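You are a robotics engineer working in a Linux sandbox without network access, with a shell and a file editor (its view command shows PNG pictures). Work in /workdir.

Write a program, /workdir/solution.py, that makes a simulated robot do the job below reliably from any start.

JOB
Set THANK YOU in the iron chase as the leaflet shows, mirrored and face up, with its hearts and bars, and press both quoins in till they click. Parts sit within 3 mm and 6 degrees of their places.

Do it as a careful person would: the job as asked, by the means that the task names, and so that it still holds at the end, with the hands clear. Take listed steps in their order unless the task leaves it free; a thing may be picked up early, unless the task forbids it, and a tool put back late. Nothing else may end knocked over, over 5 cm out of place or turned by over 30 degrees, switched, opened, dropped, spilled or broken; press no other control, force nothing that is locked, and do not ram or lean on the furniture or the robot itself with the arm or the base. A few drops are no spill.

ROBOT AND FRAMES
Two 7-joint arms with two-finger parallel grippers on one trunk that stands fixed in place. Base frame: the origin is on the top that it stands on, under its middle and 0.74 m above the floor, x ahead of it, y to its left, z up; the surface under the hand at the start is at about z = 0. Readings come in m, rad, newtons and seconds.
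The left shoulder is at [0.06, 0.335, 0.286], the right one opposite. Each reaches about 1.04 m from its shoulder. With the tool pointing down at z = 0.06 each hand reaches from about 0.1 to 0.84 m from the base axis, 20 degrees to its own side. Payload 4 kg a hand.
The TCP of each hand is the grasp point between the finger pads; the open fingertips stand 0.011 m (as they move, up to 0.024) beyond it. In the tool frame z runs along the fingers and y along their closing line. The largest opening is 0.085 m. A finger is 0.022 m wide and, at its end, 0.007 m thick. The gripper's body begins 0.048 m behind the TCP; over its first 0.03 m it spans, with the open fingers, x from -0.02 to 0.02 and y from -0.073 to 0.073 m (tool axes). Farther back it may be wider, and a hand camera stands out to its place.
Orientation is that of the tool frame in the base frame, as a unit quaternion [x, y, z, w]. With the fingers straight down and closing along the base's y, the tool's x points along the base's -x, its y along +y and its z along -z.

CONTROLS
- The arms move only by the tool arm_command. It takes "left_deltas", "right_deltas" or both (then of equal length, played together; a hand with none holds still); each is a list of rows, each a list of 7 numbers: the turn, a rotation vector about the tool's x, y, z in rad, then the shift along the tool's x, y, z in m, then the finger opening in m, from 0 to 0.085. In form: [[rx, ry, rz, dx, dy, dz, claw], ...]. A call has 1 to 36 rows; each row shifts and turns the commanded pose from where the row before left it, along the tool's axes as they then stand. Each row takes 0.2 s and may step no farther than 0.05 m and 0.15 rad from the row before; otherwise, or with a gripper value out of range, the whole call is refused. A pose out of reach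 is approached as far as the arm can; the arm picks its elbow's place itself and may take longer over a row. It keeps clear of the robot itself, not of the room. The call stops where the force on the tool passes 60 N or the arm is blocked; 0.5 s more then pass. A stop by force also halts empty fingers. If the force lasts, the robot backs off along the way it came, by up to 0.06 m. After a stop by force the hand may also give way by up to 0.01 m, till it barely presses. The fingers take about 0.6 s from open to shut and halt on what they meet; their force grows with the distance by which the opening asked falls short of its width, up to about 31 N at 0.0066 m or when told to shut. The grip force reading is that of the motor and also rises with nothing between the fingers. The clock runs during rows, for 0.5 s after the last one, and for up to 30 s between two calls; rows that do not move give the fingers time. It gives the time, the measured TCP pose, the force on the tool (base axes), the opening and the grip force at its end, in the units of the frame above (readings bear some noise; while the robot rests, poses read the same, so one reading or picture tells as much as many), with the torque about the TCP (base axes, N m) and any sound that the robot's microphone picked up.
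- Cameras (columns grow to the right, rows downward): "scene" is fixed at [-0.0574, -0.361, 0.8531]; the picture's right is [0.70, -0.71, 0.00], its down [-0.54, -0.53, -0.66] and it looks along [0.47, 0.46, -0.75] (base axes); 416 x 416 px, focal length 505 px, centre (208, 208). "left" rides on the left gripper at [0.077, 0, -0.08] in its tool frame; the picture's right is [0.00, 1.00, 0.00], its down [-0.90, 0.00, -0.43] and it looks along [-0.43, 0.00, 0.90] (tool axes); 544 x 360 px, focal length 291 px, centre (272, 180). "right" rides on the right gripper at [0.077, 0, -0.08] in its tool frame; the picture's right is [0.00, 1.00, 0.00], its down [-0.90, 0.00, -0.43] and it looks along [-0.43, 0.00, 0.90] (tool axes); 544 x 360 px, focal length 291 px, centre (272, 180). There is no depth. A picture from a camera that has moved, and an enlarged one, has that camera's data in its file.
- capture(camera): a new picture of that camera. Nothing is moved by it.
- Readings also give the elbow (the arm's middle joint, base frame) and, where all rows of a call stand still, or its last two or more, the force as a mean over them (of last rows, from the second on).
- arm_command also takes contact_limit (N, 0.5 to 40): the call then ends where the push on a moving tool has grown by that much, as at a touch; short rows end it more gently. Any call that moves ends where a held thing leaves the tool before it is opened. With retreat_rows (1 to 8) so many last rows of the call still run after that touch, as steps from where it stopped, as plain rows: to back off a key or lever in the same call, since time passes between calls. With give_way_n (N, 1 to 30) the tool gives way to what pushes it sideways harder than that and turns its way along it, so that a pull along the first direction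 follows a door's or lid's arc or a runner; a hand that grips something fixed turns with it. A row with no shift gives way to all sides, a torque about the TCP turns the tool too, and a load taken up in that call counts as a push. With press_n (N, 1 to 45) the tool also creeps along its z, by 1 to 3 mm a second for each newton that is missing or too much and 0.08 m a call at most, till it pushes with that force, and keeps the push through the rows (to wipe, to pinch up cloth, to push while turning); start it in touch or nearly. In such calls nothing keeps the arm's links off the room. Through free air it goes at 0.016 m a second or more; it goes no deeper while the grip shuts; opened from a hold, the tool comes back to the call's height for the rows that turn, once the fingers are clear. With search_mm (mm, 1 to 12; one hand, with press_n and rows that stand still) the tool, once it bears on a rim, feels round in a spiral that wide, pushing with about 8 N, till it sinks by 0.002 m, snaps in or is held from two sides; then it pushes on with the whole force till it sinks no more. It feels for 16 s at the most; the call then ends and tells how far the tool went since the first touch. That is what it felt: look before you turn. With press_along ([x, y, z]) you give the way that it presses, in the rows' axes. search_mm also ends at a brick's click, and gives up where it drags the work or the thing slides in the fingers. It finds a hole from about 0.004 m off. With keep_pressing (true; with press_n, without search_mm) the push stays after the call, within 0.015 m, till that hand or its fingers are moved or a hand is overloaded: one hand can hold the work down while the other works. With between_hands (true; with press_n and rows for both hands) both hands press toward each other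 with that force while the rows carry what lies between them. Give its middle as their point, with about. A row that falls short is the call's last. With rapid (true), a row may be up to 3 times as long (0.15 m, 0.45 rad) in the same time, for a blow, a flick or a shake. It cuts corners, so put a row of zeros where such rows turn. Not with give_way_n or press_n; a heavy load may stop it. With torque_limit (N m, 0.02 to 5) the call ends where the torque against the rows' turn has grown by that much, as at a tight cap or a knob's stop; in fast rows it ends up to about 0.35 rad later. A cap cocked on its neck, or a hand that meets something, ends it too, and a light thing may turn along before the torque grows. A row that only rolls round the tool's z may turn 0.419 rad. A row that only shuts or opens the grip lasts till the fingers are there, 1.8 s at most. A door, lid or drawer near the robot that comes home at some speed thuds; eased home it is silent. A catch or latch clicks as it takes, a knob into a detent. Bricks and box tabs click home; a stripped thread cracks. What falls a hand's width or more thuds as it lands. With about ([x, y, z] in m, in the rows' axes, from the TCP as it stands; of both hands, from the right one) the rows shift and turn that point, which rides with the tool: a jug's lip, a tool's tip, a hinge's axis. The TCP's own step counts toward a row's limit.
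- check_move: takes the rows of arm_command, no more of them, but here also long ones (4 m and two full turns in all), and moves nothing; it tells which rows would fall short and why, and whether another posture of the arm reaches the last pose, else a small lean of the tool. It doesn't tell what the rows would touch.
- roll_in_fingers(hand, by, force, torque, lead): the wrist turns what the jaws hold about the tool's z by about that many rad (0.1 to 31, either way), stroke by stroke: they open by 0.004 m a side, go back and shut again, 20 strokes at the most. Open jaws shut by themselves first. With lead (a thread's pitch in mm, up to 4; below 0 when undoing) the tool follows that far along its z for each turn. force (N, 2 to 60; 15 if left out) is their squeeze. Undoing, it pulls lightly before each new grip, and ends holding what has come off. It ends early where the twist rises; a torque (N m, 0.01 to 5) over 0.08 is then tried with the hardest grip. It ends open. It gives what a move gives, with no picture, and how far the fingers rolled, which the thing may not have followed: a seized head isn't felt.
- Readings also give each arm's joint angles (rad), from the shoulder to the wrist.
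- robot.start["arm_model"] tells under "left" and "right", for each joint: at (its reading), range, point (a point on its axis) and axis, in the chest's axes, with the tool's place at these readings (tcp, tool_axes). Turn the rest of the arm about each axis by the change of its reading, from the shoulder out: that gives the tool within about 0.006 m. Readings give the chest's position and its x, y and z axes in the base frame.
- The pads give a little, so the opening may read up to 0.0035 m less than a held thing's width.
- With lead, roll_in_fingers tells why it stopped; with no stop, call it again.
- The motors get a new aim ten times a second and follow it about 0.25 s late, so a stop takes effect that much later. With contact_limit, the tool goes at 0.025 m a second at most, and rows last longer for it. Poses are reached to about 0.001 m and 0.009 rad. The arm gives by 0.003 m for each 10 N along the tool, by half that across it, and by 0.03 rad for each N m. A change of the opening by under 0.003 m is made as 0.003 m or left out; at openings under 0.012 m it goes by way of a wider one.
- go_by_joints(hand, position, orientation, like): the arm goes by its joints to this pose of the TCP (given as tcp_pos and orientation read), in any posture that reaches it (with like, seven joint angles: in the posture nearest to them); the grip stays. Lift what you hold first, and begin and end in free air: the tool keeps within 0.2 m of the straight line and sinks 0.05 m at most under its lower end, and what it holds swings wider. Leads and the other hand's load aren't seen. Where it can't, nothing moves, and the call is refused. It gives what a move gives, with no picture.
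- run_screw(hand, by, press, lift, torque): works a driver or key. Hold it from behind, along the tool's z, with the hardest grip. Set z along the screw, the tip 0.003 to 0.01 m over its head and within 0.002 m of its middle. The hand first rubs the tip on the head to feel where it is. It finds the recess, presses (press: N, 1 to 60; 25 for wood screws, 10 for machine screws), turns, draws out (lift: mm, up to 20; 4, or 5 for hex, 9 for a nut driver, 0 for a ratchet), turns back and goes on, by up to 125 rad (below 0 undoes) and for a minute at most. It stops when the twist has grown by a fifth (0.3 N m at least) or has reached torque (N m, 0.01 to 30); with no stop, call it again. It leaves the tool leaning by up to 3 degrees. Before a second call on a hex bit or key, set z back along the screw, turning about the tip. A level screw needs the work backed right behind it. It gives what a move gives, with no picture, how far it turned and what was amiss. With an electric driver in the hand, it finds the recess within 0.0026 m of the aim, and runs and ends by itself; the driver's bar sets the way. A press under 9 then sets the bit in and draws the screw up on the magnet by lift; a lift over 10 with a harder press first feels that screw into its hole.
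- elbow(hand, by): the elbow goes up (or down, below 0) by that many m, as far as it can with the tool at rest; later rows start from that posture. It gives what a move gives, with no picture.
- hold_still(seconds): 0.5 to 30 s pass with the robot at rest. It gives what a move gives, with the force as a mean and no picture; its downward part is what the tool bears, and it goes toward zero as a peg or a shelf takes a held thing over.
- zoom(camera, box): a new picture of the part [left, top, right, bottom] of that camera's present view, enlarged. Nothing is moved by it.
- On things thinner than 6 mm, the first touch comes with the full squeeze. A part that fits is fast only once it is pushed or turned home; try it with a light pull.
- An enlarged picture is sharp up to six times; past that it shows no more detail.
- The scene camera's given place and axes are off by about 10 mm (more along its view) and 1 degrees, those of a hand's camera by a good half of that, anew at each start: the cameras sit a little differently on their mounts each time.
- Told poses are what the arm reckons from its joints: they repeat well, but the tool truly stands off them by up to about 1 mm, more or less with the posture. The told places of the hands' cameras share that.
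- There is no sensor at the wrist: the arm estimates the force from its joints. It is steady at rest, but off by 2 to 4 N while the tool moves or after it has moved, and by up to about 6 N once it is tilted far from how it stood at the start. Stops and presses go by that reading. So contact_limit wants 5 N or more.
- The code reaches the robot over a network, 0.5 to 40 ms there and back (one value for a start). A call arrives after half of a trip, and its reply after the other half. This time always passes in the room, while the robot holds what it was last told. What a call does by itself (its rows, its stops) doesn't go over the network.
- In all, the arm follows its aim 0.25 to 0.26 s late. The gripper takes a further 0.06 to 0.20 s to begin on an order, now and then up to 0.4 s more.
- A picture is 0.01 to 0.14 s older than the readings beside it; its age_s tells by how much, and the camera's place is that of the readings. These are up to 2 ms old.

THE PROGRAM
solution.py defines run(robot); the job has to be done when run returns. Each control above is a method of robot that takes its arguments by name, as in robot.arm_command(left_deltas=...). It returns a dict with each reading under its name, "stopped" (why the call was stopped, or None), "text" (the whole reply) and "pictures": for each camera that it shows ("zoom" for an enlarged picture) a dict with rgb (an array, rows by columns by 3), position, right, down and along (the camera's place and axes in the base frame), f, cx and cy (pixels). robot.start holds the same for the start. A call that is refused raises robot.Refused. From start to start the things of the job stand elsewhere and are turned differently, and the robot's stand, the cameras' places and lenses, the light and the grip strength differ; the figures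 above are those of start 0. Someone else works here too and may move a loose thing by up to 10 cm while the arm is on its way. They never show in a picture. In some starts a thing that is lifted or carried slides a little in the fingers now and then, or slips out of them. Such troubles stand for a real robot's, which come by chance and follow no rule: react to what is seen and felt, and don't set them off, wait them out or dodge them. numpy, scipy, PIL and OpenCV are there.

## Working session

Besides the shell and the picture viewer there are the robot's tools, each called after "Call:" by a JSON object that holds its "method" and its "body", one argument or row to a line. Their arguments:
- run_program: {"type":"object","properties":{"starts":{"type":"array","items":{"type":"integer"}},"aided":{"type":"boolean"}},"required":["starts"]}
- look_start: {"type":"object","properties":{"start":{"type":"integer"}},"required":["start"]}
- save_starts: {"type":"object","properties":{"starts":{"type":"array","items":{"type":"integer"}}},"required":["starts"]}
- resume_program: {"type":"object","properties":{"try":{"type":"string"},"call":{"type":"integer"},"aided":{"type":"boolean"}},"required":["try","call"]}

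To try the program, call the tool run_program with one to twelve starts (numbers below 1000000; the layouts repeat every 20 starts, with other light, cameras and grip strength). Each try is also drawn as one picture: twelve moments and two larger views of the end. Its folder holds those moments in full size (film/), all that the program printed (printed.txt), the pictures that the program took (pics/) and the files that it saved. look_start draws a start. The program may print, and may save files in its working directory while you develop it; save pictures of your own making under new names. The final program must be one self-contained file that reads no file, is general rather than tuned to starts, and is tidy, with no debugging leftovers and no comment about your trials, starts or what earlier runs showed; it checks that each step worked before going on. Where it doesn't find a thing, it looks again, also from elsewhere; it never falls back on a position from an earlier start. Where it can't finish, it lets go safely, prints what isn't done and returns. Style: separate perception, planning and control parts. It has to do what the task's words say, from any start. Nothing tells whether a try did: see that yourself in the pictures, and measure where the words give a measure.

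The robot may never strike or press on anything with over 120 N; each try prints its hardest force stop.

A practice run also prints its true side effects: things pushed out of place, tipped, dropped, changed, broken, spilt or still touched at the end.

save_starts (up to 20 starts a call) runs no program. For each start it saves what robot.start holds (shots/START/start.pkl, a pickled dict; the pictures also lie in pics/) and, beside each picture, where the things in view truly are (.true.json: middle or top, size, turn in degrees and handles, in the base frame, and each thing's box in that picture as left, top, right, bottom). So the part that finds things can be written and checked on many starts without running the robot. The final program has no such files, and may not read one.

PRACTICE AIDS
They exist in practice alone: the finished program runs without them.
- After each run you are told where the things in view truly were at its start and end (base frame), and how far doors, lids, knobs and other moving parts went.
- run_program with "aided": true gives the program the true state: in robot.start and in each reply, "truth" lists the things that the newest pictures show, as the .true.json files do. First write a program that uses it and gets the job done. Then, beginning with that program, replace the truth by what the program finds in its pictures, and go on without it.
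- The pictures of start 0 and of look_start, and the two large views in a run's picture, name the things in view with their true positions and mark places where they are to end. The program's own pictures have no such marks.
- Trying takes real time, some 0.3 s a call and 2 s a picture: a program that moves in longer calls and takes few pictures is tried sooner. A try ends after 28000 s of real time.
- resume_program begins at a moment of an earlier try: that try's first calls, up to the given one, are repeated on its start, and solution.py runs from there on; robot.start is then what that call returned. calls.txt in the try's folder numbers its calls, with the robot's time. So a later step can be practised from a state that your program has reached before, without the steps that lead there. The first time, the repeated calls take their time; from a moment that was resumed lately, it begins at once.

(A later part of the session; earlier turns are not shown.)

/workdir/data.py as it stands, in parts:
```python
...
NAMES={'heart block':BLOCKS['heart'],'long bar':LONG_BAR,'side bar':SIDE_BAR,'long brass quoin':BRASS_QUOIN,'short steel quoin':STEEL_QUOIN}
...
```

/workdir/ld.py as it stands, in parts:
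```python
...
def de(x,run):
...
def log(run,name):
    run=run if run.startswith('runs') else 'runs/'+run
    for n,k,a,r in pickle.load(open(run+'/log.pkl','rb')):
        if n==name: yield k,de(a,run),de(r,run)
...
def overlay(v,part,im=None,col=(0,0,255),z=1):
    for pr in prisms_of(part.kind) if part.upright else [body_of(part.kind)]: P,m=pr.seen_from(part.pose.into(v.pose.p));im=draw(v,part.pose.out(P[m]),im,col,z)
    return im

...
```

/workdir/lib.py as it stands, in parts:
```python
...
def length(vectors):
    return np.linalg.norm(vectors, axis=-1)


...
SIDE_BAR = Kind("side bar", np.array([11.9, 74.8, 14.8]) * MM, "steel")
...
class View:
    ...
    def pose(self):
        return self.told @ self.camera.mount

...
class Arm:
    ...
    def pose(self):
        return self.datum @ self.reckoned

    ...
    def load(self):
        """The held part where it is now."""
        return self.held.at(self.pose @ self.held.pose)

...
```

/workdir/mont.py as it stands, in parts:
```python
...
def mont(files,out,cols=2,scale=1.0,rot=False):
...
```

```bash
cd /workdir && cat src/f_control.py; cat dev.py; cat ov.sh lg.sh ld.py
```

```text
# ================================================================ control

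MOST_ROWS = 36
SWIFT, CARRYING, CAREFUL, FEELING = 0.04, 0.025, 0.012, 0.003       # m a row


class Trouble(Exception):
    """A step did not go as planned."""


class Arm:
    """One arm: it follows lists of poses, grips, and takes pictures."""

    def __init__(self, robot, side):
        self.robot, self.side, self.camera = robot, side, Camera()
        self.limb = Limb(side, np.r_[robot.start["arm_model"][side]["point"][0][:2], robot.start["chest position"][2]])
        self.datum = level(0, 0, 0)         # takes the arm's own reckoning to the frame that both arms share
        self.opening, self.clicks = OPEN, 0
        self.held = None                    # the part in the fingers, with its pose in the tool's axes
        self.note(robot.start)
        self.first_view = self.view_of(robot.start["pictures"][side])

    def note(self, reply):
        axes = Rotation.from_quat(reply[self.side + "_orientation"]).as_matrix()
        self.reckoned = Pose(np.array(reply[self.side + "_tcp_pos"]), axes)
        self.width = reply[self.side + "_gripper_width"]
        self.joints = reply[self.side + "_joint angles"]
        self.stopped = reply.get("stopped")
        self.clicks += any(sound in str(reply.get("heard")) for sound in ("snap", "click"))

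    @property
    def pose(self):
        return self.datum @ self.reckoned

    @property
    def load(self):
        """The held part where it is now."""
        return self.held.at(self.pose @ self.held.pose)

    @property
    def solid(self):
        return Solid.of(hand_boxes(round(self.width, 3)) + ([self.held.box] if self.held else []))

    @property
    def gripping(self):
        """Whether something keeps the fingers from closing as far as they were told."""
        return self.width > self.opening + 4 * MM

    @property
    def wound_up(self):
        """Whether the elbow has strayed so far from upright that the arm would soon meet its joints' ends."""
        return self.joints[1] < 0.05 or abs(self.joints[2]) > 1.4

    def rows(self, poses, aim=None):
        return [np.round([*rotvec_of(a.R.T @ b.R), *a.into(b.p), self.opening], 7).tolist()
                for a, b in zip([aim or self.pose] + poses, poses)]

    def run(self, poses, aim=None, **options):
        """Sends the rows for these poses, and one that lets the arm settle."""
        rows = self.rows(poses + poses[-1:], aim)
        for first in range(0, len(rows), MOST_ROWS):
            self.note(self.robot.arm_command(**{self.side + "_deltas": rows[first:first + MOST_ROWS]}, **options))
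            if self.stopped:
                break

    def can_follow(self, *paths):
        """Whether the robot itself finds these lists of poses in reach, one after the other."""
        poses = [pose for path in paths for pose in path[::-(len(path) // 15 + 1)][::-1]]
        try:
            return "every row is in reach" in self.robot.check_move(**{self.side + "_deltas": self.rows(poses)})["text"]
        except self.robot.Refused:
            return False

    def follow(self, poses):
        self.run(poses)
        if self.stopped or length(self.pose.p - poses[-1].p) > 8 * MM or self.pose.angle_to(poses[-1]) > 0.05:
            raise Trouble(self.stopped or f"the {self.side} arm fell short")

    def move(self, goal, stride=CAREFUL):
        self.follow(glide(self.pose, goal, stride))

    def feel(self, goal, limit, slack=2.5 * MM, stride=FEELING):
        """Goes toward the goal till the tool meets something. Gives how far from the goal it stays.

        The force reading wanders, so a stop more than the slack short counts only if a second go gets no farther.
        """
        short = np.inf
        while True:
            self.run(glide(self.pose, goal, stride), contact_limit=limit)
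            before, short = short, length(self.pose.p - goal.p)
            if not self.stopped and short > 1.5 * MM:
                self.run([self.pose], goal)     # a touch too soft to stop the call: the arm still aims at the goal
            if short < slack or before - short < 2 * MM:
                return short

    def unwind(self, goal):
        """Goes to the goal by the joints, and arrives with the elbow upright."""
        own = self.datum.inverse() @ goal
        try:
            self.note(self.robot.go_by_joints(hand=self.side, position=own.p.tolist(), like=self.limb.posture(goal)[2],
                                              orientation=Rotation.from_matrix(own.R).as_quat().tolist()))
        except self.robot.Refused:
            self.move(goal, SWIFT)

    def set_fingers(self, opening):
        if opening != self.opening:
            self.opening = opening
            self.run([self.pose])

    def view_of(self, picture):
        return View(picture, self.camera, self.pose, self.width, self.datum)

    def look(self):
        return self.view_of(self.robot.capture(camera=self.side)["pictures"][self.side])

    def look_at(self, box, margin):
        """An enlarged picture of the box and that much round it."""
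        size = self.first_view.size
        lens = self.pose @ self.first_view.tool.inverse() @ self.first_view.pose
        pixels = np.clip(self.first_view.project(box.grown(margin).corners, lens), 0, size)
        span = size * np.clip(np.max(np.ptp(pixels, axis=0) / size), 1 / 6, 1)
        corner = np.clip((pixels.min(0) + pixels.max(0) - span) / 2, 0, size - span)
        reply = self.robot.zoom(camera=self.side, box=[*corner.tolist(), *(corner + span).tolist()])
        return self.view_of(reply["pictures"]["zoom"])


# ---------------- development logging (not part of the final program)
import pickle as _pk, time as _tm, traceback as _tb
np.set_printoptions(precision=1,suppress=True,linewidth=200)
_NAMES={'heart block':BLOCKS['heart'],'long bar':LONG_BAR,'side bar':SIDE_BAR,'long brass quoin':BRASS_QUOIN,'short steel quoin':STEEL_QUOIN}
_NAMES.update({f'letter {k.lower()} block':v for k,v in BLOCKS.items()})
class _D: n=0;t=0;truth=[];log=[];job=None;depth=0
class _Robot:
    def __init__(s,r): s.r=r;s.start=r.start;s.Refused=r.Refused
    def __getattr__(s,k):
        def f(**a):
            r=getattr(s.r,k)(**a);_D.n+=1;_D.t=r.get('time',_D.t)
            if 'left_contact_force' in r: _D.force=lambda side,r=r:np.array(r[side+'_contact_force'])
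            if k in('capture','zoom'): _D.truth=r.get('truth') or [];_D.pic=getattr(_D,'pic',-1)+1
            if r.get('stopped') and 'changed by as much' not in r['stopped']: _p('STOP',r['stopped'][:90])
            if k=='arm_command' and not r.get('stopped') and ('short' in r['text'] or 'reach' in r['text']): _p('SHORT',r['text'][:160].replace('\n',' '))
            if r.get('heard'): _p('HEARD',r['heard'])
            if k=='check_move' and 'every row is' not in r['text']: _p('CHECK',r['text'][r['text'].find('('):][:70])
            return r
        return f
def _p(*a): print(f'[{_D.n} {_D.t:.0f}s]',*a)
def _pose(p): return (p.p,p.R)
def _ser(x):
    if isinstance(x,Part): return ('Part',x.kind.name,_pose(x.pose),x.sure)
    if isinstance(x,Pose): return ('Pose',_pose(x))
    if isinstance(x,View): return ('View',getattr(x,'pic',None),_pose(x.told),_pose(x.camera.mount),x.camera.white,_pose(x.tool),x.opening,x.f,x.centre,getattr(x,'truth',[]))
    if isinstance(x,Box): return ('Box',_pose(x.pose),x.size)
    if isinstance(x,Kind): return ('Kind',x.name)
    if isinstance(x,(list,tuple)): return [_ser(a) for a in x]
    if isinstance(x,Camera): return None
    return x
def _err(part,truth=None):
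    T=[t for t in (truth or _D.truth) if t['name'] in _NAMES]
    if not T: return ''
    t=min(T,key=lambda t:length(np.array(t['centre'])-part.pose.p));k=_NAMES[t['name']]
    e=(part.box.pose.p-t['centre'])*1e3
    if length(e)>20: return 'NOTHING THERE'
    dy=np.degrees(wrap(part.pose.yaw-np.radians(t['yaw']+(90 if k is SIDE_BAR else 0)),np.pi if k.symmetric else 2*np.pi))
    return ('' if k is part.kind else 'TRULY '+k.name+' ')+f"err {e} {dy:.1f} tilt {t['tilt']}"
def _d(part): return f'{part.kind.name} {part.sure:.2f} {(part.pose.p*1e3).round()}' if part else 'None'
def _hook(name,after=None):
    old=globals()[name]
    def f(*a,**k):
        _D.depth+=1
        try: r=old(*a,**k)
        finally: _D.depth-=1
        if not _D.depth:
            _D.log.append((name,_D.n,_ser(a),_ser(r)))
            if after: after(a,r)
        return r
    globals()[name]=f
def _method(cls,name,after):
    old=getattr(cls,name)
    def f(s,*a,**k):
        r=old(s,*a,**k);after(s,a,r);return r
    setattr(cls,name,f)
def _tag(s,a,v): v.pic=getattr(_D,'pic','000_'+s.side);v.truth=_D.truth
_method(Arm,'view_of',_tag)
_hook('guess_parts');_hook('examine')
_hook('locate',lambda a,r:_p('  locate',_d(r),_err(r)))
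_hook('see_held',lambda a,r:_p('  held',f'{r.sure:.2f}','moved',(r.pose.p-a[0].pose.p)@a[1].tool.R*1e3,f'{np.degrees(r.pose.angle_to(a[0].pose)):.1f}',_err(r)))
_hook('see_in_chase',lambda a,r:_p('  chase',len(r),r[-1].kind.name,'least %.2f'%min(p.sure for p in r),'worst %.1f'%max(min(length((p.pose.p-(a[2]@s.pose).p)[:2]) for s in FORME if s.kind is p.kind)*1e3 for p in r),_err(r[-1])))
_hook('calibrate',lambda a,r:_p('calibrate',len(a[1]),r and (r.p*1e3,round(np.degrees(r.yaw),2)),a[0].mount.p*1e3))
for _n in ('see_fallen','guess_fallen'):
    if _n in globals(): _hook(_n,lambda a,r,n=_n:_p('  '+n,[(_d(p),round(np.degrees(p.pose.tilt)),_err(p)) for p in (r[:3] if isinstance(r,list) else [r]) if p]))
def _inv(s,a,r):
    _p('stock',len(s.scene.parts),'; '.join(f'{p.kind.name} {p.sure:.2f}'+('' if p.sure>0.8 else f' {(p.pose.p*1e3).round()}') for p in sorted(s.scene.parts,key=lambda p:p.kind.name)))
_method(Job,'prepare',_inv)
_method(Job,'choose_transfer',lambda s,a,r:_p('  plan',r.pick.limb.side,'final' if r.final else f'STAGE {r.target.p*1e3}',f'c{r.cost:.1f} lean {np.degrees(length(lean_and_yaw(r.pick.tool)[0])):.0f}','q',np.array(s.arm.joints)))
_choose=Job.choose_transfer
def _choose2(s,part,slot):
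    try: return _choose(s,part,slot)
    except Trouble:
        c=s.scene
        _D.log.append(('noway',_D.n,_ser([part,FORME.index(slot) if slot else None,c.chase,c.leaflet,c.parts,[(FORME.index(k),v) for k,v in c.filled.items()],c.bumps,c.views,[a.pose for a in s.arms],s.arms.index(s.arm),s.arm.width]),None));raise
Job.choose_transfer=_choose2
_method(Job,'lock',lambda s,a,r:_p('LOCK',a[0].kind.name,a[0] in s.scene.locked))
_method(Job,'push_home',lambda s,a,r:_p('    push',a[0].kind.name))
_method(Job,'search',lambda s,a,r:_p('searched',a[0].name,_d(r)))
_method(Job,'take',lambda s,a,r:_p('    took',a[0].kind.name,'%.1f'%((s.arm.width-a[1].width)*1e3)))
_method(Arm,'feel',lambda s,a,r:_p(f'    feel {r*1e3:.1f}',(s.pose.p-a[0].p)*1e3,'F',_D.force(s.side)))
_method(Arm,'unwind',lambda s,a,r:_p('unwind',s.side))
_run=run
def run(robot):
    t0=_tm.process_time()
    try: _run(_Robot(robot))
    except Exception: print(_tb.format_exc()[-1500:])
    _pk.dump(_D.log,open('log.pkl','wb'));_p('END cpu %.0f'%(_tm.process_time()-t0))
    print(' '*2600+'.')
#!/bin/bash
# ov.sh run-folder...: short overview
for r in "$@"; do echo "== $r"; grep -e '^[^[ ]' -e STOP -e LOCK -e ' END' -e searched -e DROP -e STAGE -e SHORT -e '^  File' runs/$r/printed.txt | sed -e 's/ q \[.*//' | cut -c1-${W:-150} | awk '{k=$0; sub(/^\[[^]]*\]/,"",k); if(k!=p) print; p=k}'; done
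#!/bin/bash
# lg.sh run-folder: the log without the routine lines
for r in "$@"; do echo "== $r"; grep -v -e '    feel' -e '^ *\.*$' -e unwind runs/$r/printed.txt | cut -c1-${W:-200}; done
from data import *
from PIL import Image
KINDS={k.name:k for k in [*BLOCKS.values(),*FURNITURE]}
@lru_cache
def picfiles(run): return sorted((f for f in glob.glob(run+'/pics/*.png') if '/000_' not in f),key=lambda f:int(os.path.basename(f).split('_')[0]))
def picfile(run,pic): return f'{run}/pics/{pic}.png' if isinstance(pic,str) else picfiles(run)[pic]
def de(x,run):
    if isinstance(x,list): return [de(a,run) for a in x]
    if isinstance(x,tuple) and x and isinstance(x[0],str):
        if x[0]=='Part': return Part(KINDS[x[1]],Pose(*x[2]),x[3])
        if x[0]=='Pose': return Pose(*x[1])
        if x[0]=='Box': return Box(Pose(*x[1]),x[2])
        if x[0]=='Kind': return KINDS[x[1]]
        if x[0]=='View':
            _,pic,told,mount,white,tool,op,f,c,truth=x
            cam=Camera();cam.mount=Pose(*mount);cam.white=white;R=told[1]
            v=View(dict(rgb=np.array(Image.open(picfile(run,pic)).convert('RGB')),right=R[:,0],down=R[:,1],along=R[:,2],position=told[0],f=f,cx=c[0],cy=c[1]),cam,Pose(*tool),op)
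            v.truth=truth;v.pic=pic;return v
    return x
def log(run,name):
    run=run if run.startswith('runs') else 'runs/'+run
    for n,k,a,r in pickle.load(open(run+'/log.pkl','rb')):
        if n==name: yield k,de(a,run),de(r,run)
def truth_of(part,view):
    T=[t for t in view.truth if t['name'] in NAMES]
    return min(T,key=lambda t:length(np.array(t['centre'])-part.pose.p)) if T else None
def overlay(v,part,im=None,col=(0,0,255),z=1):
    for pr in prisms_of(part.kind) if part.upright else [body_of(part.kind)]: P,m=pr.seen_from(part.pose.into(v.pose.p));im=draw(v,part.pose.out(P[m]),im,col,z)
    return im

def err(part,view):
    t=truth_of(part,view)
    if not t: return np.full(4,99.)
    k=NAMES[t['name']]
    return np.r_[(part.box.pose.p-t['centre'])*1e3,np.degrees(wrap(part.pose.yaw-np.radians(t['yaw']+(90 if k is SIDE_BAR else 0)),np.pi if k.symmetric else 2*np.pi))]
```

```bash
cd /workdir && W=190 ./lg.sh 029_start14 | head -70; ls runs/029_start14 | head; cat s28.py; cat s12.py
```

```text
== 029_start14
[31 34s] calibrate 7 (array([397.6, -78.9,   8. ]), np.float64(-90.03)) [ 0.6 -1.4  3.3]
[53 56s] calibrate 7 (array([397.9, -78.9,   8. ]), np.float64(-90.0)) [ 2.5  3.6 -2.9]
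[116 117s] stock 19 A 0.85; E 0.94; H 0.96; K 0.89; N 0.92; O 0.93; R 0.97; S 0.90; T 0.90; U 0.93; Y 0.82; brass quoin 0.96; heart 0.84; heart 0.77 [460. 354.  13.]; long bar 0.95; long bar
[117 117s]   plan left STAGE [360.  120.    7.4] c11.3 lean 0 q [-0.6  0.1  0.4  2.2 -0.4  1.3  2.8]
[122 131s]   locate side bar 0.31 [327. -13.  15.] NOTHING THERE
fill K: it is not where it was
[128 138s]   guess_fallen [('side bar 1.00 [233. -98.   7.]', 0, 'err [-2.   1.5 -0.6] 3.0 tilt 0'), ('side bar 1.00 [335.   9.  37.]', 90, 'NOTHING THERE'), ('side bar 1.00 [233. -98.   6.]
[141 157s]   see_fallen [('side bar 0.69 [334.   0.  65.]', 88, 'NOTHING THERE')]
[141 157s] searched side bar side bar 0.69 [334.   0.  65.]
[142 157s]   plan left STAGE [ 240.  -210.     7.4] c1.9 lean 50 q [1.1 0.4 0.  2.1 0.4 0.6 1.8]
[147 178s]   locate side bar 0.59 [334.  -0.  63.] NOTHING THERE
fill K: it is not where it was
[153 182s]   guess_fallen [('side bar 1.00 [234. -98.   7.]', 0, 'err [-1.   0.7 -0.6] 3.0 tilt 0'), ('side bar 1.00 [ 233. -100.    6.]', 90, 'err [-2.5 -1.2 -2. ] -27.0 tilt 0'), ('side ba
[166 202s]   see_fallen [('side bar 0.71 [333.  14.  42.]', 87, 'NOTHING THERE')]
[166 202s] searched side bar side bar 0.71 [333.  14.  42.]
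[167 202s]   plan left STAGE [ 240.  -210.     7.4] c1.7 lean 50 q [1.2 0.4 0.2 2.1 0.3 0.6 1.9]
[172 222s]   locate side bar 0.58 [333.  17.  45.] NOTHING THERE
fill K: it is not where it was
[178 226s]   guess_fallen [('side bar 1.00 [421.  16.  37.]', 90, 'NOTHING THERE'), ('side bar 1.00 [337.  16.  37.]', 90, 'NOTHING THERE'), ('side bar 1.00 [341.  14.  37.]', 90, 'NOTHING T
[190 245s]   see_fallen [('side bar 0.65 [420.  15.  40.]', 86, 'NOTHING THERE')]
[190 245s] searched side bar side bar 0.65 [420.  15.  40.]
[191 245s]   plan left STAGE [ 240.  -210.     7.4] c2.3 lean 44 q [1.  0.5 0.2 1.9 0.2 0.6 2.1]
[195 259s]   locate side bar 0.53 [420.  14.  41.] NOTHING THERE
fill K: it is not where it was
[199 262s]   guess_fallen [('side bar 1.00 [362.  15.  37.]', 90, 'NOTHING THERE'), ('side bar 1.00 [531. -20.  37.]', 90, 'NOTHING THERE'), ('side bar 1.00 [455. -33.   7.]', 0, 'NOTHING TH
[212 282s]   see_fallen [('side bar 0.66 [366.  13.  46.]', 5, 'NOTHING THERE')]
[212 282s] searched side bar side bar 0.66 [366.  13.  46.]
[213 282s]   plan left STAGE [ 240.  -210.     7.4] c11.0 lean 4 q [1.2 0.4 0.2 2.  0.2 0.6 2. ]
[218 294s]   locate side bar 0.74 [364.  15.  55.] NOTHING THERE
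[219 294s]   plan left STAGE [ 240.  -210.     7.4] c11.0 lean 4 q [ 0.8  0.5  0.   1.9 -0.1  0.7  2.5]
fill K: the grip missed
[230 312s]   guess_fallen [('side bar 1.00 [347.  15.  37.]', 90, 'NOTHING THERE'), ('side bar 1.00 [431.  15.  37.]', 90, 'NOTHING THERE'), ('side bar 1.00 [425.  16.   6.]', 90, 'NOTHING T
[243 332s]   see_fallen [('side bar 0.63 [348.  16.  64.]', 85, 'NOTHING THERE')]
[243 332s] searched side bar side bar 0.63 [348.  16.  64.]
[245 343s]   plan right STAGE [ 450.  -300.     7.4] c4.4 lean 50 q [ 0.   0.2  0.3  1.6 -0.1  1.4  1.9]
[249 348s]   locate side bar 0.41 [348.  15.  68.] NOTHING THERE
fill K: it is not where it was
[252 351s]   guess_fallen [('side bar 1.00 [343.  15.  37.]', 90, 'NOTHING THERE'), ('side bar 1.00 [428.  15.  37.]', 90, 'NOTHING THERE'), ('side bar 1.00 [404. -19.   7.]', 0, 'NOTHING TH
[265 371s]   see_fallen [('side bar 0.59 [335.  18.  66.]', 84, 'NOTHING THERE')]
[278 392s]   see_fallen [('side bar 0.53 [424.  13.  46.]', 28, 'NOTHING THERE')]
[290 406s]   see_fallen [('side bar 0.62 [406. -19.  20.]', 53, 'NOTHING THERE')]
[294 417s]   guess_fallen [('side bar 1.00 [341.   3.  37.]', 90, 'NOTHING THERE'), ('side bar 1.00 [425.   3.  37.]', 90, 'NOTHING THERE'), ('side bar 1.00 [ 393. -174.    6.]', 90, 'NOTHIN
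[306 436s]   see_fallen [('side bar 0.63 [340.  -2.  46.]', 89, 'NOTHING THERE')]
[306 436s] searched side bar side bar 0.63 [340.  -2.  46.]
[308 456s]   plan left STAGE [360.  120.    7.4] c3.0 lean 50 q [ 0.5  0.2  1.   1.6 -0.2  1.4  2.1]
[313 464s]   locate side bar 0.59 [340.  -2.  42.] NOTHING THERE
fill K: it is not where it was
[318 471s]   guess_fallen [('side bar 1.00 [233. -99.   7.]', 0, 'err [-2.3 -0.2 -0.6] 3.0 tilt 0'), ('side bar 1.00 [339.  10.  37.]', 90, 'NOTHING THERE'), ('side bar 1.00 [ 233. -100.    
[331 491s]   see_fallen [('side bar 0.67 [338.  12.  61.]', 87, 'NOTHING THERE')]
[331 491s] searched side bar side bar 0.67 [338.  12.  61.]
[332 491s]   plan left STAGE [ 240.  -210.     7.4] c1.3 lean 50 q [1.3 0.4 0.2 2.1 0.2 0.6 1.9]
[337 513s]   locate side bar 0.55 [339.  12.  60.] NOTHING THERE
fill K: it is not where it was
[343 518s]   guess_fallen [('side bar 1.00 [338.  15.  37.]', 90, 'NOTHING THERE'), ('side bar 1.00 [422.  15.  37.]', 90, 'NOTHING THERE'), ('side bar 1.00 [335.  16.  37.]', 90, 'NOTHING T
[355 537s]   see_fallen [('side bar 0.71 [335.  13.  42.]', 85, 'NOTHING THERE')]
[355 537s] searched side bar side bar 0.71 [335.  13.  42.]
[357 553s]   plan right STAGE [ 450.  -300.     7.4] c4.4 lean 40 q [ 0.2  0.2  0.6  1.6 -0.1  1.4  2. ]
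[362 562s]   locate side bar 0.42 [334.  14.  43.] NOTHING THERE
fill K: it is not where it was
[367 568s]   guess_fallen [('side bar 1.00 [423.  15.  37.]', 90, 'NOTHING THERE'), ('side bar 1.00 [338.  15.  37.]', 90, 'NOTHING THERE'), ('side bar 1.00 [340. -38.   7.]', 0, 'NOTHING TH
[380 588s]   see_fallen [('side bar 0.54 [419.  15.  44.]', 87, 'NOTHING THERE')]
[392 608s]   see_fallen [('side bar 0.60 [336.  15.  62.]', 85, 'NOTHING THERE')]
[404 623s]   see_fallen [('side bar 0.90 [340. -32.  14.]', 90, 'NOTHING THERE')]
[404 623s] searched side bar side bar 0.90 [340. -32.  14.]
[405 623s]   plan right STAGE [ 450. -300.    6.] c12.9 lean 0 q [ 0.4  0.6 -0.8  2.1  1.   0.8  1.2]
[410 640s]   locate side bar 0.94 [340. -33.  16.] NOTHING THERE
[411 640s]   plan right STAGE [ 450. -300.    6.] c12.7 lean 0 q [ 0.9  0.5  0.2  1.9 -0.2  0.7 -2.2]
[415 648s]     took side bar 0.1
[416 649s] STOP stopped in row 4 (right hand): the force on the tool passed its limit at 69 N (the reading
calls.txt
film
film.png
log.pkl
pics
printed.txt
solution.py
from ld import *
import sys
run=sys.argv[1]
V=[(k,a[0],r) for k,a,r in log(run,'guess_parts')][:12]
ims=[]
for k,v,r in V:
    im=None
    for p in r: im=overlay(v,p,im)
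    ims.append(im if im is not None else v.raw[...,::-1].copy())
mont(ims,'v/m.png',3)
# s12.py run:call ... : overlays of locate / see_held / see_in_chase at these calls
from ld import *
import sys
ims=[]
for arg in sys.argv[1:]:
    run,c=arg.split(':')
    for name in ('locate','see_held','see_in_chase','see_fallen'):
        for k,a,r in log(run,name):
            if k!=int(c): continue
            for v in a[1] if isinstance(a[1],list) else [a[1]]:
                im=None
                if name=='see_held': im=overlay(v,a[0],im,(0,255,0))
                for p,s in zip(r,FORME) if isinstance(r,list) else [(r,None)]:
                    im=overlay(v,p,im)
                    if s and (p.sure<0.7 or length(a[2].into(p.pose.p)-s.pose.p)>0.0012): print(k,p.kind.name,round(p.sure,2),((a[2].into(p.pose.p)-s.pose.p)*1e3).round(1),err(p,v).round(1))
                ims.append(im)
mont(ims,'v/m.png',2)
```

```bash
cd /workdir && cp -r src src_v4 && cat > s32.py <<'EOF'
# examine results that are false (nothing there) with their sureness, and true ones by kind
from ld import *
import sys
runs=sys.argv[1:]
from collections import defaultdict
T=defaultdict(list);F=defaultdict(list)
for run in runs:
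    L=pickle.load(open('runs/'+run+'/log.pkl','rb'))
    for n,k,a,r in L:
        if n!='examine': continue
        p=de(r,None);truth=a[1][9]
        tr=[t for t in truth if t['name'] in NAMES]
        if not tr: 
            F[p.kind.name].append((round(p.sure,2),run,k,(p.pose.p*1e3).round()));continue
        t=min(tr,key=lambda t:length(np.array(t['centre'])-p.pose.p))
        ok=NAMES[t['name']].name==p.kind.name and length(np.array(t['centre'])-p.pose.p)<0.012
        (T if ok else F)[p.kind.name if not p.kind.face else 'block'].append((round(p.sure,2),run,k,(p.pose.p*1e3).round()))
for k in T:
    print(k,'true',len(T[k]),sorted(x[0] for x in T[k])[:12])
for k in F:
    print(k,'false',len(F[k]),sorted(F[k],key=lambda x:-x[0])[:5])
EOF
OMP_NUM_THREADS=1 python s32.py $(ls runs | grep -e ^029 -e ^028 -e ^027 -e ^026 -e ^025)
```

```text
block true 230 [0.06, 0.07, 0.16, 0.61, 0.62, 0.63, 0.72, 0.74, 0.76, 0.77, 0.77, 0.77]
steel quoin true 26 [0.89, 0.91, 0.91, 0.93, 0.93, 0.94, 0.95, 0.95, 0.95, 0.95, 0.95, 0.95]
side bar true 21 [0.55, 0.65, 0.67, 0.74, 0.78, 0.85, 0.92, 0.93, 0.93, 0.94, 0.94, 0.94]
long bar true 69 [0.44, 0.64, 0.64, 0.66, 0.68, 0.68, 0.68, 0.68, 0.69, 0.7, 0.7, 0.71]
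brass quoin true 21 [0.89, 0.94, 0.95, 0.96, 0.96, 0.96, 0.96, 0.96, 0.97, 0.97, 0.97, 0.97]
block false 127 [(0.94, '029_start16', 104, array([318., 272.,  13.])), (0.93, '026_start11', 89, array([423., 130.,  13.])), (0.93, '028_start11', 90, array([422., 130.,  13.])), (0.93, '029_start19', 101, array([278., 323.,  13.])), (0.92, '025_start11', 91, array([422., 130.,  13.]))]
side bar false 65 [(0.9, '028_start13', 1117, array([ 402., -227.,   15.])), (0.64, '029_start14', 87, array([326., -11.,  10.])), (0.55, '028_start13', 67, array([ 367., -102.,   15.])), (0.53, '028_start13', 375, array([ 430., -103.,   15.])), (0.49, '029_start13', 61, array([ 433., -257.,   15.]))]
```

```bash
cd /workdir && cat > s33.py <<'EOF'
from ld import *
import sys
run=sys.argv[1]
ims=[]
for k,a,r in log(run,'examine'):
    if r.kind is SIDE_BAR:
        print(k,r.sure,r.pose.p*1e3,np.degrees(r.pose.yaw))
        ims.append(overlay(a[1],r))
for k,a,r in log(run,'see_fallen'):
    if k==404:
        for v in a[2][:3]: ims.append(overlay(v,r))
mont(ims[:12],'v/m.png',3)
EOF
OMP_NUM_THREADS=1 python s33.py 029_start14
```

```text
57 0.7421565620002719 [234.22 -98.9    9.9 ] 27.330145586813043
61 0.37709605985986944 [387.19   9.99  15.4 ] 88.43133149333158
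65 0.78106060665433 [235.5  -98.67   9.9 ] 27.37499511647308
66 0.31284925367911015 [ 341.18 -133.75   15.4 ] -2.002584244184669
67 0.2702893654132085 [ 382.46 -155.89   15.4 ] 93.17669353082451
86 0.6734831966655715 [233.48 -96.99   9.9 ] 27.379340249307365
87 0.6355694110495388 [326.   -10.58   9.9 ] -0.0017583022394193281
93 0.9193333172241616 [234.81 -97.18   9.9 ] 27.45288425304075
153 0.23444353446971627 [424.22  -1.71  15.4 ] 89.82808167080363
178 0.3164090647941694 [370.5   -1.13  15.4 ] 90.01491196096968
199 0.42814430150487875 [358.93  -1.14  15.4 ] 90.02459378396014
230 0.37790969572941385 [371.42  -0.95  15.4 ] 90.0672925220348
294 0.32745766747430355 [362.65  -2.14  15.4 ] 87.45920805555221
343 0.3508461164564988 [339.06 -33.75  15.4 ] -1.9604166895267112
```

View /workdir/v/m.png

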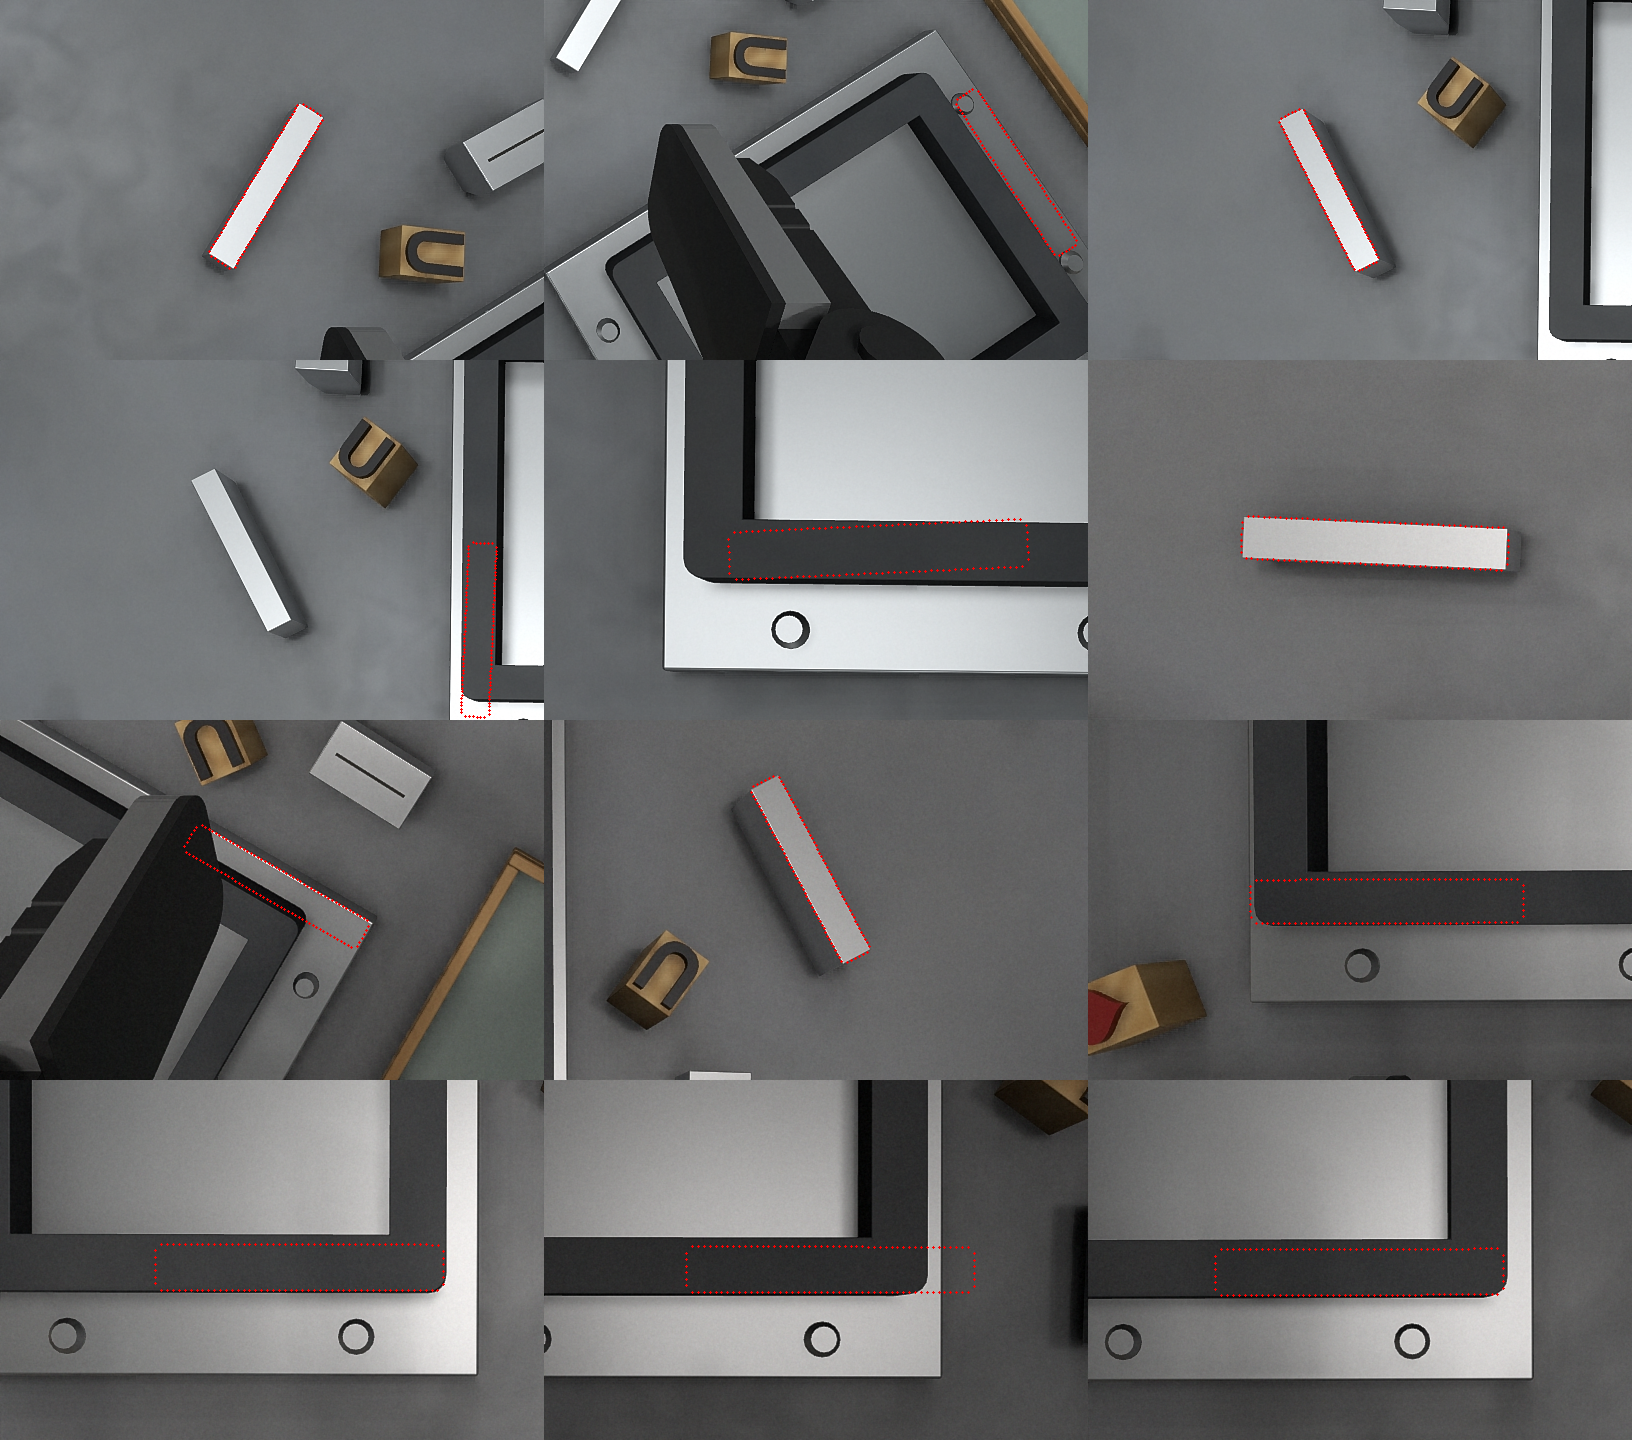

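```bash
cd /workdir && grep -h see_fallen runs/02[3-9]*/printed.txt | sed -e 's/^\[[^]]*\] *see_fallen //' | awk '{print}' | sed -e "s/[][(')]//g" | grep -v NOTHING | awk '{for(i=1;i<=NF;i++) if($i ~ /^[01]\.[0-9][0-9]$/){print $i, $0; break}}' | sort -n | cut -c1-120 | head -40; echo; grep -h see_fallen runs/02[3-8]*/printed.txt | sed -e 's/^\[[^]]*\] *see_fallen //' | sed -e "s/[][(')]//g" | grep NOTHING | awk '{for(i=1;i<=NF;i++) if($i ~ /^[01]\.[0-9][0-9]$/){print $i, $0; break}}' | sort -nr | cut -c1-120 | head -20; grep -h see_fallen runs/02[3-9]*/printed.txt | grep -vc NOTHING
```

```text
0.26 N 0.26 204. 140.  10., 100, TRULY H err   2.2 -18.8  -2.  0.9 tilt 0
0.34 N 0.34 404.  57.  13., 82, TRULY O err -14.2  11.9  -4.  -0.0 tilt 0
0.59 N 0.59 650. 126.  18., 75, TRULY T err -18.5  -1.2   6.6 7.7 tilt 0
0.60 Y 0.60 347. -35.  21., 9, err -1.3 -0.6  2.4 1.0 tilt 0
0.62 U 0.62  398. -125.   17., 47, TRULY heart err -0.4 -6.  -1.9 174.8 tilt 0
0.63 Y 0.63 346. -35.  19., 0, err -2.4 -0.9  0.3 0.4 tilt 0
0.64 side bar 0.64  356. -254.   45., 88, 
0.66 Y 0.66 346. -35.  19., 0, err -2.3 -0.9  0.1 1.0 tilt 0
0.66 Y 0.66 347. -34.  21., 8, err -0.9 -0.4  2.1 1.6 tilt 0
0.67 Y 0.67 347. -34.  21., 10, err -1.  -0.5  2.1 1.7 tilt 0
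0.67 Y 0.67 347. -35.  21., 7, err -1.2 -0.7  1.7 0.6 tilt 0
0.68 Y 0.68 346. -35.  19., 0, err -2.3 -0.8  0.2 1.2 tilt 0
0.71 K 0.71 478.  83.  14., 91, err -3.6  0.8 -0.6 161.9 tilt 90
0.71 brass quoin 0.71  245. -199.    8., 91, err  1.3  2.4 -2.4 0.1 tilt 180
0.75 Y 0.75 345. -35.  22., 73, err -3.7 -1.   2.3 -88.4 tilt 0
0.79 Y 0.79 345.  28.  23., 85, TRULY heart err -2.2 -6.3 -4.7 -11.5 tilt 50
0.79 Y 0.79 345. -35.  20., 97, err -4.4 -0.9  0.3 -97.5 tilt 0
0.82 Y 0.82 346. -34.  20., 10, err -2.4  0.2  1.1 0.3 tilt 0
0.84 brass quoin 0.84  373. -330.   17., 91, err 0.  0.9 0.  0.3 tilt 90
0.85 heart 0.85  387. -122.   18., 0, err  0.2  0.8 -0.4 0.5 tilt 0
0.86 Y 0.86 345.  31.  27., 137, TRULY heart err -2.9 -2.1 -2.1 -100.7 tilt 50
0.88 H 0.88  377. -135.   18., 89, err 0.2 1.4 0.2 145.5 tilt 90
0.88 T 0.88  314. -124.   17., 90, err -0.6  1.7 -0.2 -157.2 tilt 90
0.90 T 0.90  423. -229.   17., 89, err  0.2  1.  -0.2 -177.6 tilt 90
0.91 Y 0.91  301. -252.   14., 23, err -0.5 -0.2 -0.8 0.5 tilt 23
0.91 long bar 0.91  256. -164.    6., 89, err -0.4  0.3 -0.  -0.4 tilt 90
0.92 long bar 0.92  255. -164.    6., 88, err -0.5  0.1 -0.1 -0.5 tilt 90
0.92 long bar 0.92  255. -164.    6., 89, err -0.5  0.1 -0.2 -0.4 tilt 90
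0.93 long bar 0.93  344. -173.   22., 87, err -0.   1.4 -0.2 0.1 tilt 87
0.94 K 0.94 472.  23.  11., 89, err -0.3  1.9  0.7 80.4 tilt 90
0.94 heart 0.94 346.  33.  28., 50, err -2.1 -0.5  0.3 -2.0 tilt 50
0.95 N 0.95 240. 108.  20., 97, err 0.4 3.2 1.8 -0.3 tilt 172
0.96 K 0.96 370. 243.  19., 179, err -1.1  0.1  0.6 179.5 tilt 180
0.96 long bar 0.96 360.   1.  56., 90, err  0.9  0.9 -0.3 -89.3 tilt 90
0.98 long bar 0.98 210. 177.  51., 90, err -1.7 -0.2  0.3 -42.8 tilt 90
0.98 side bar 0.98  351. -172.   15., 0, err -0.2  1.6 -0.9 0.4 tilt 0
0.98 side bar 0.98  414. -304.   13., 88, err -0.9  0.6 -0.7 68.5 tilt 89
0.99 long bar 0.99  439. -426.   11., 88, err  0.1  1.1 -0.1 0.3 tilt 90
1.00 N 1.00 373.   6.  19., 0, err -2.1 -0.5 -0.2 0.3 tilt 0
1.00 heart 1.00 328. 137.  15., 90, err -0.6  0.7  1.  -125.8 tilt 90

0.55 steel quoin 0.55  368. -214.   24., 0, NOTHING THERE
0.51 steel quoin 0.51  400. -215.   31., 119, NOTHING THERE
0.49 N 0.49 444. 394.  17., 133, NOTHING THERE
0.49 N 0.49 387. 394.  17., 116, NOTHING THERE
0.48 side bar 0.48  308. -206.   42., 0, NOTHING THERE
0.46 steel quoin 0.46  298. -221.   27., 53, NOTHING THERE
0.46 N 0.46 447. 388.  17., 147, NOTHING THERE
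0.44 N 0.44 581. 271.  26., 84, NOTHING THERE
0.40 N 0.40 448.  85.  24., 83, NOTHING THERE
0.29 N 0.29 241. 165.  42., 125, NOTHING THERE
0.25 N 0.25 173.  15.  16., 119, NOTHING THERE
0.24 N 0.24 227.  31.  12., 174, NOTHING THERE
54
```

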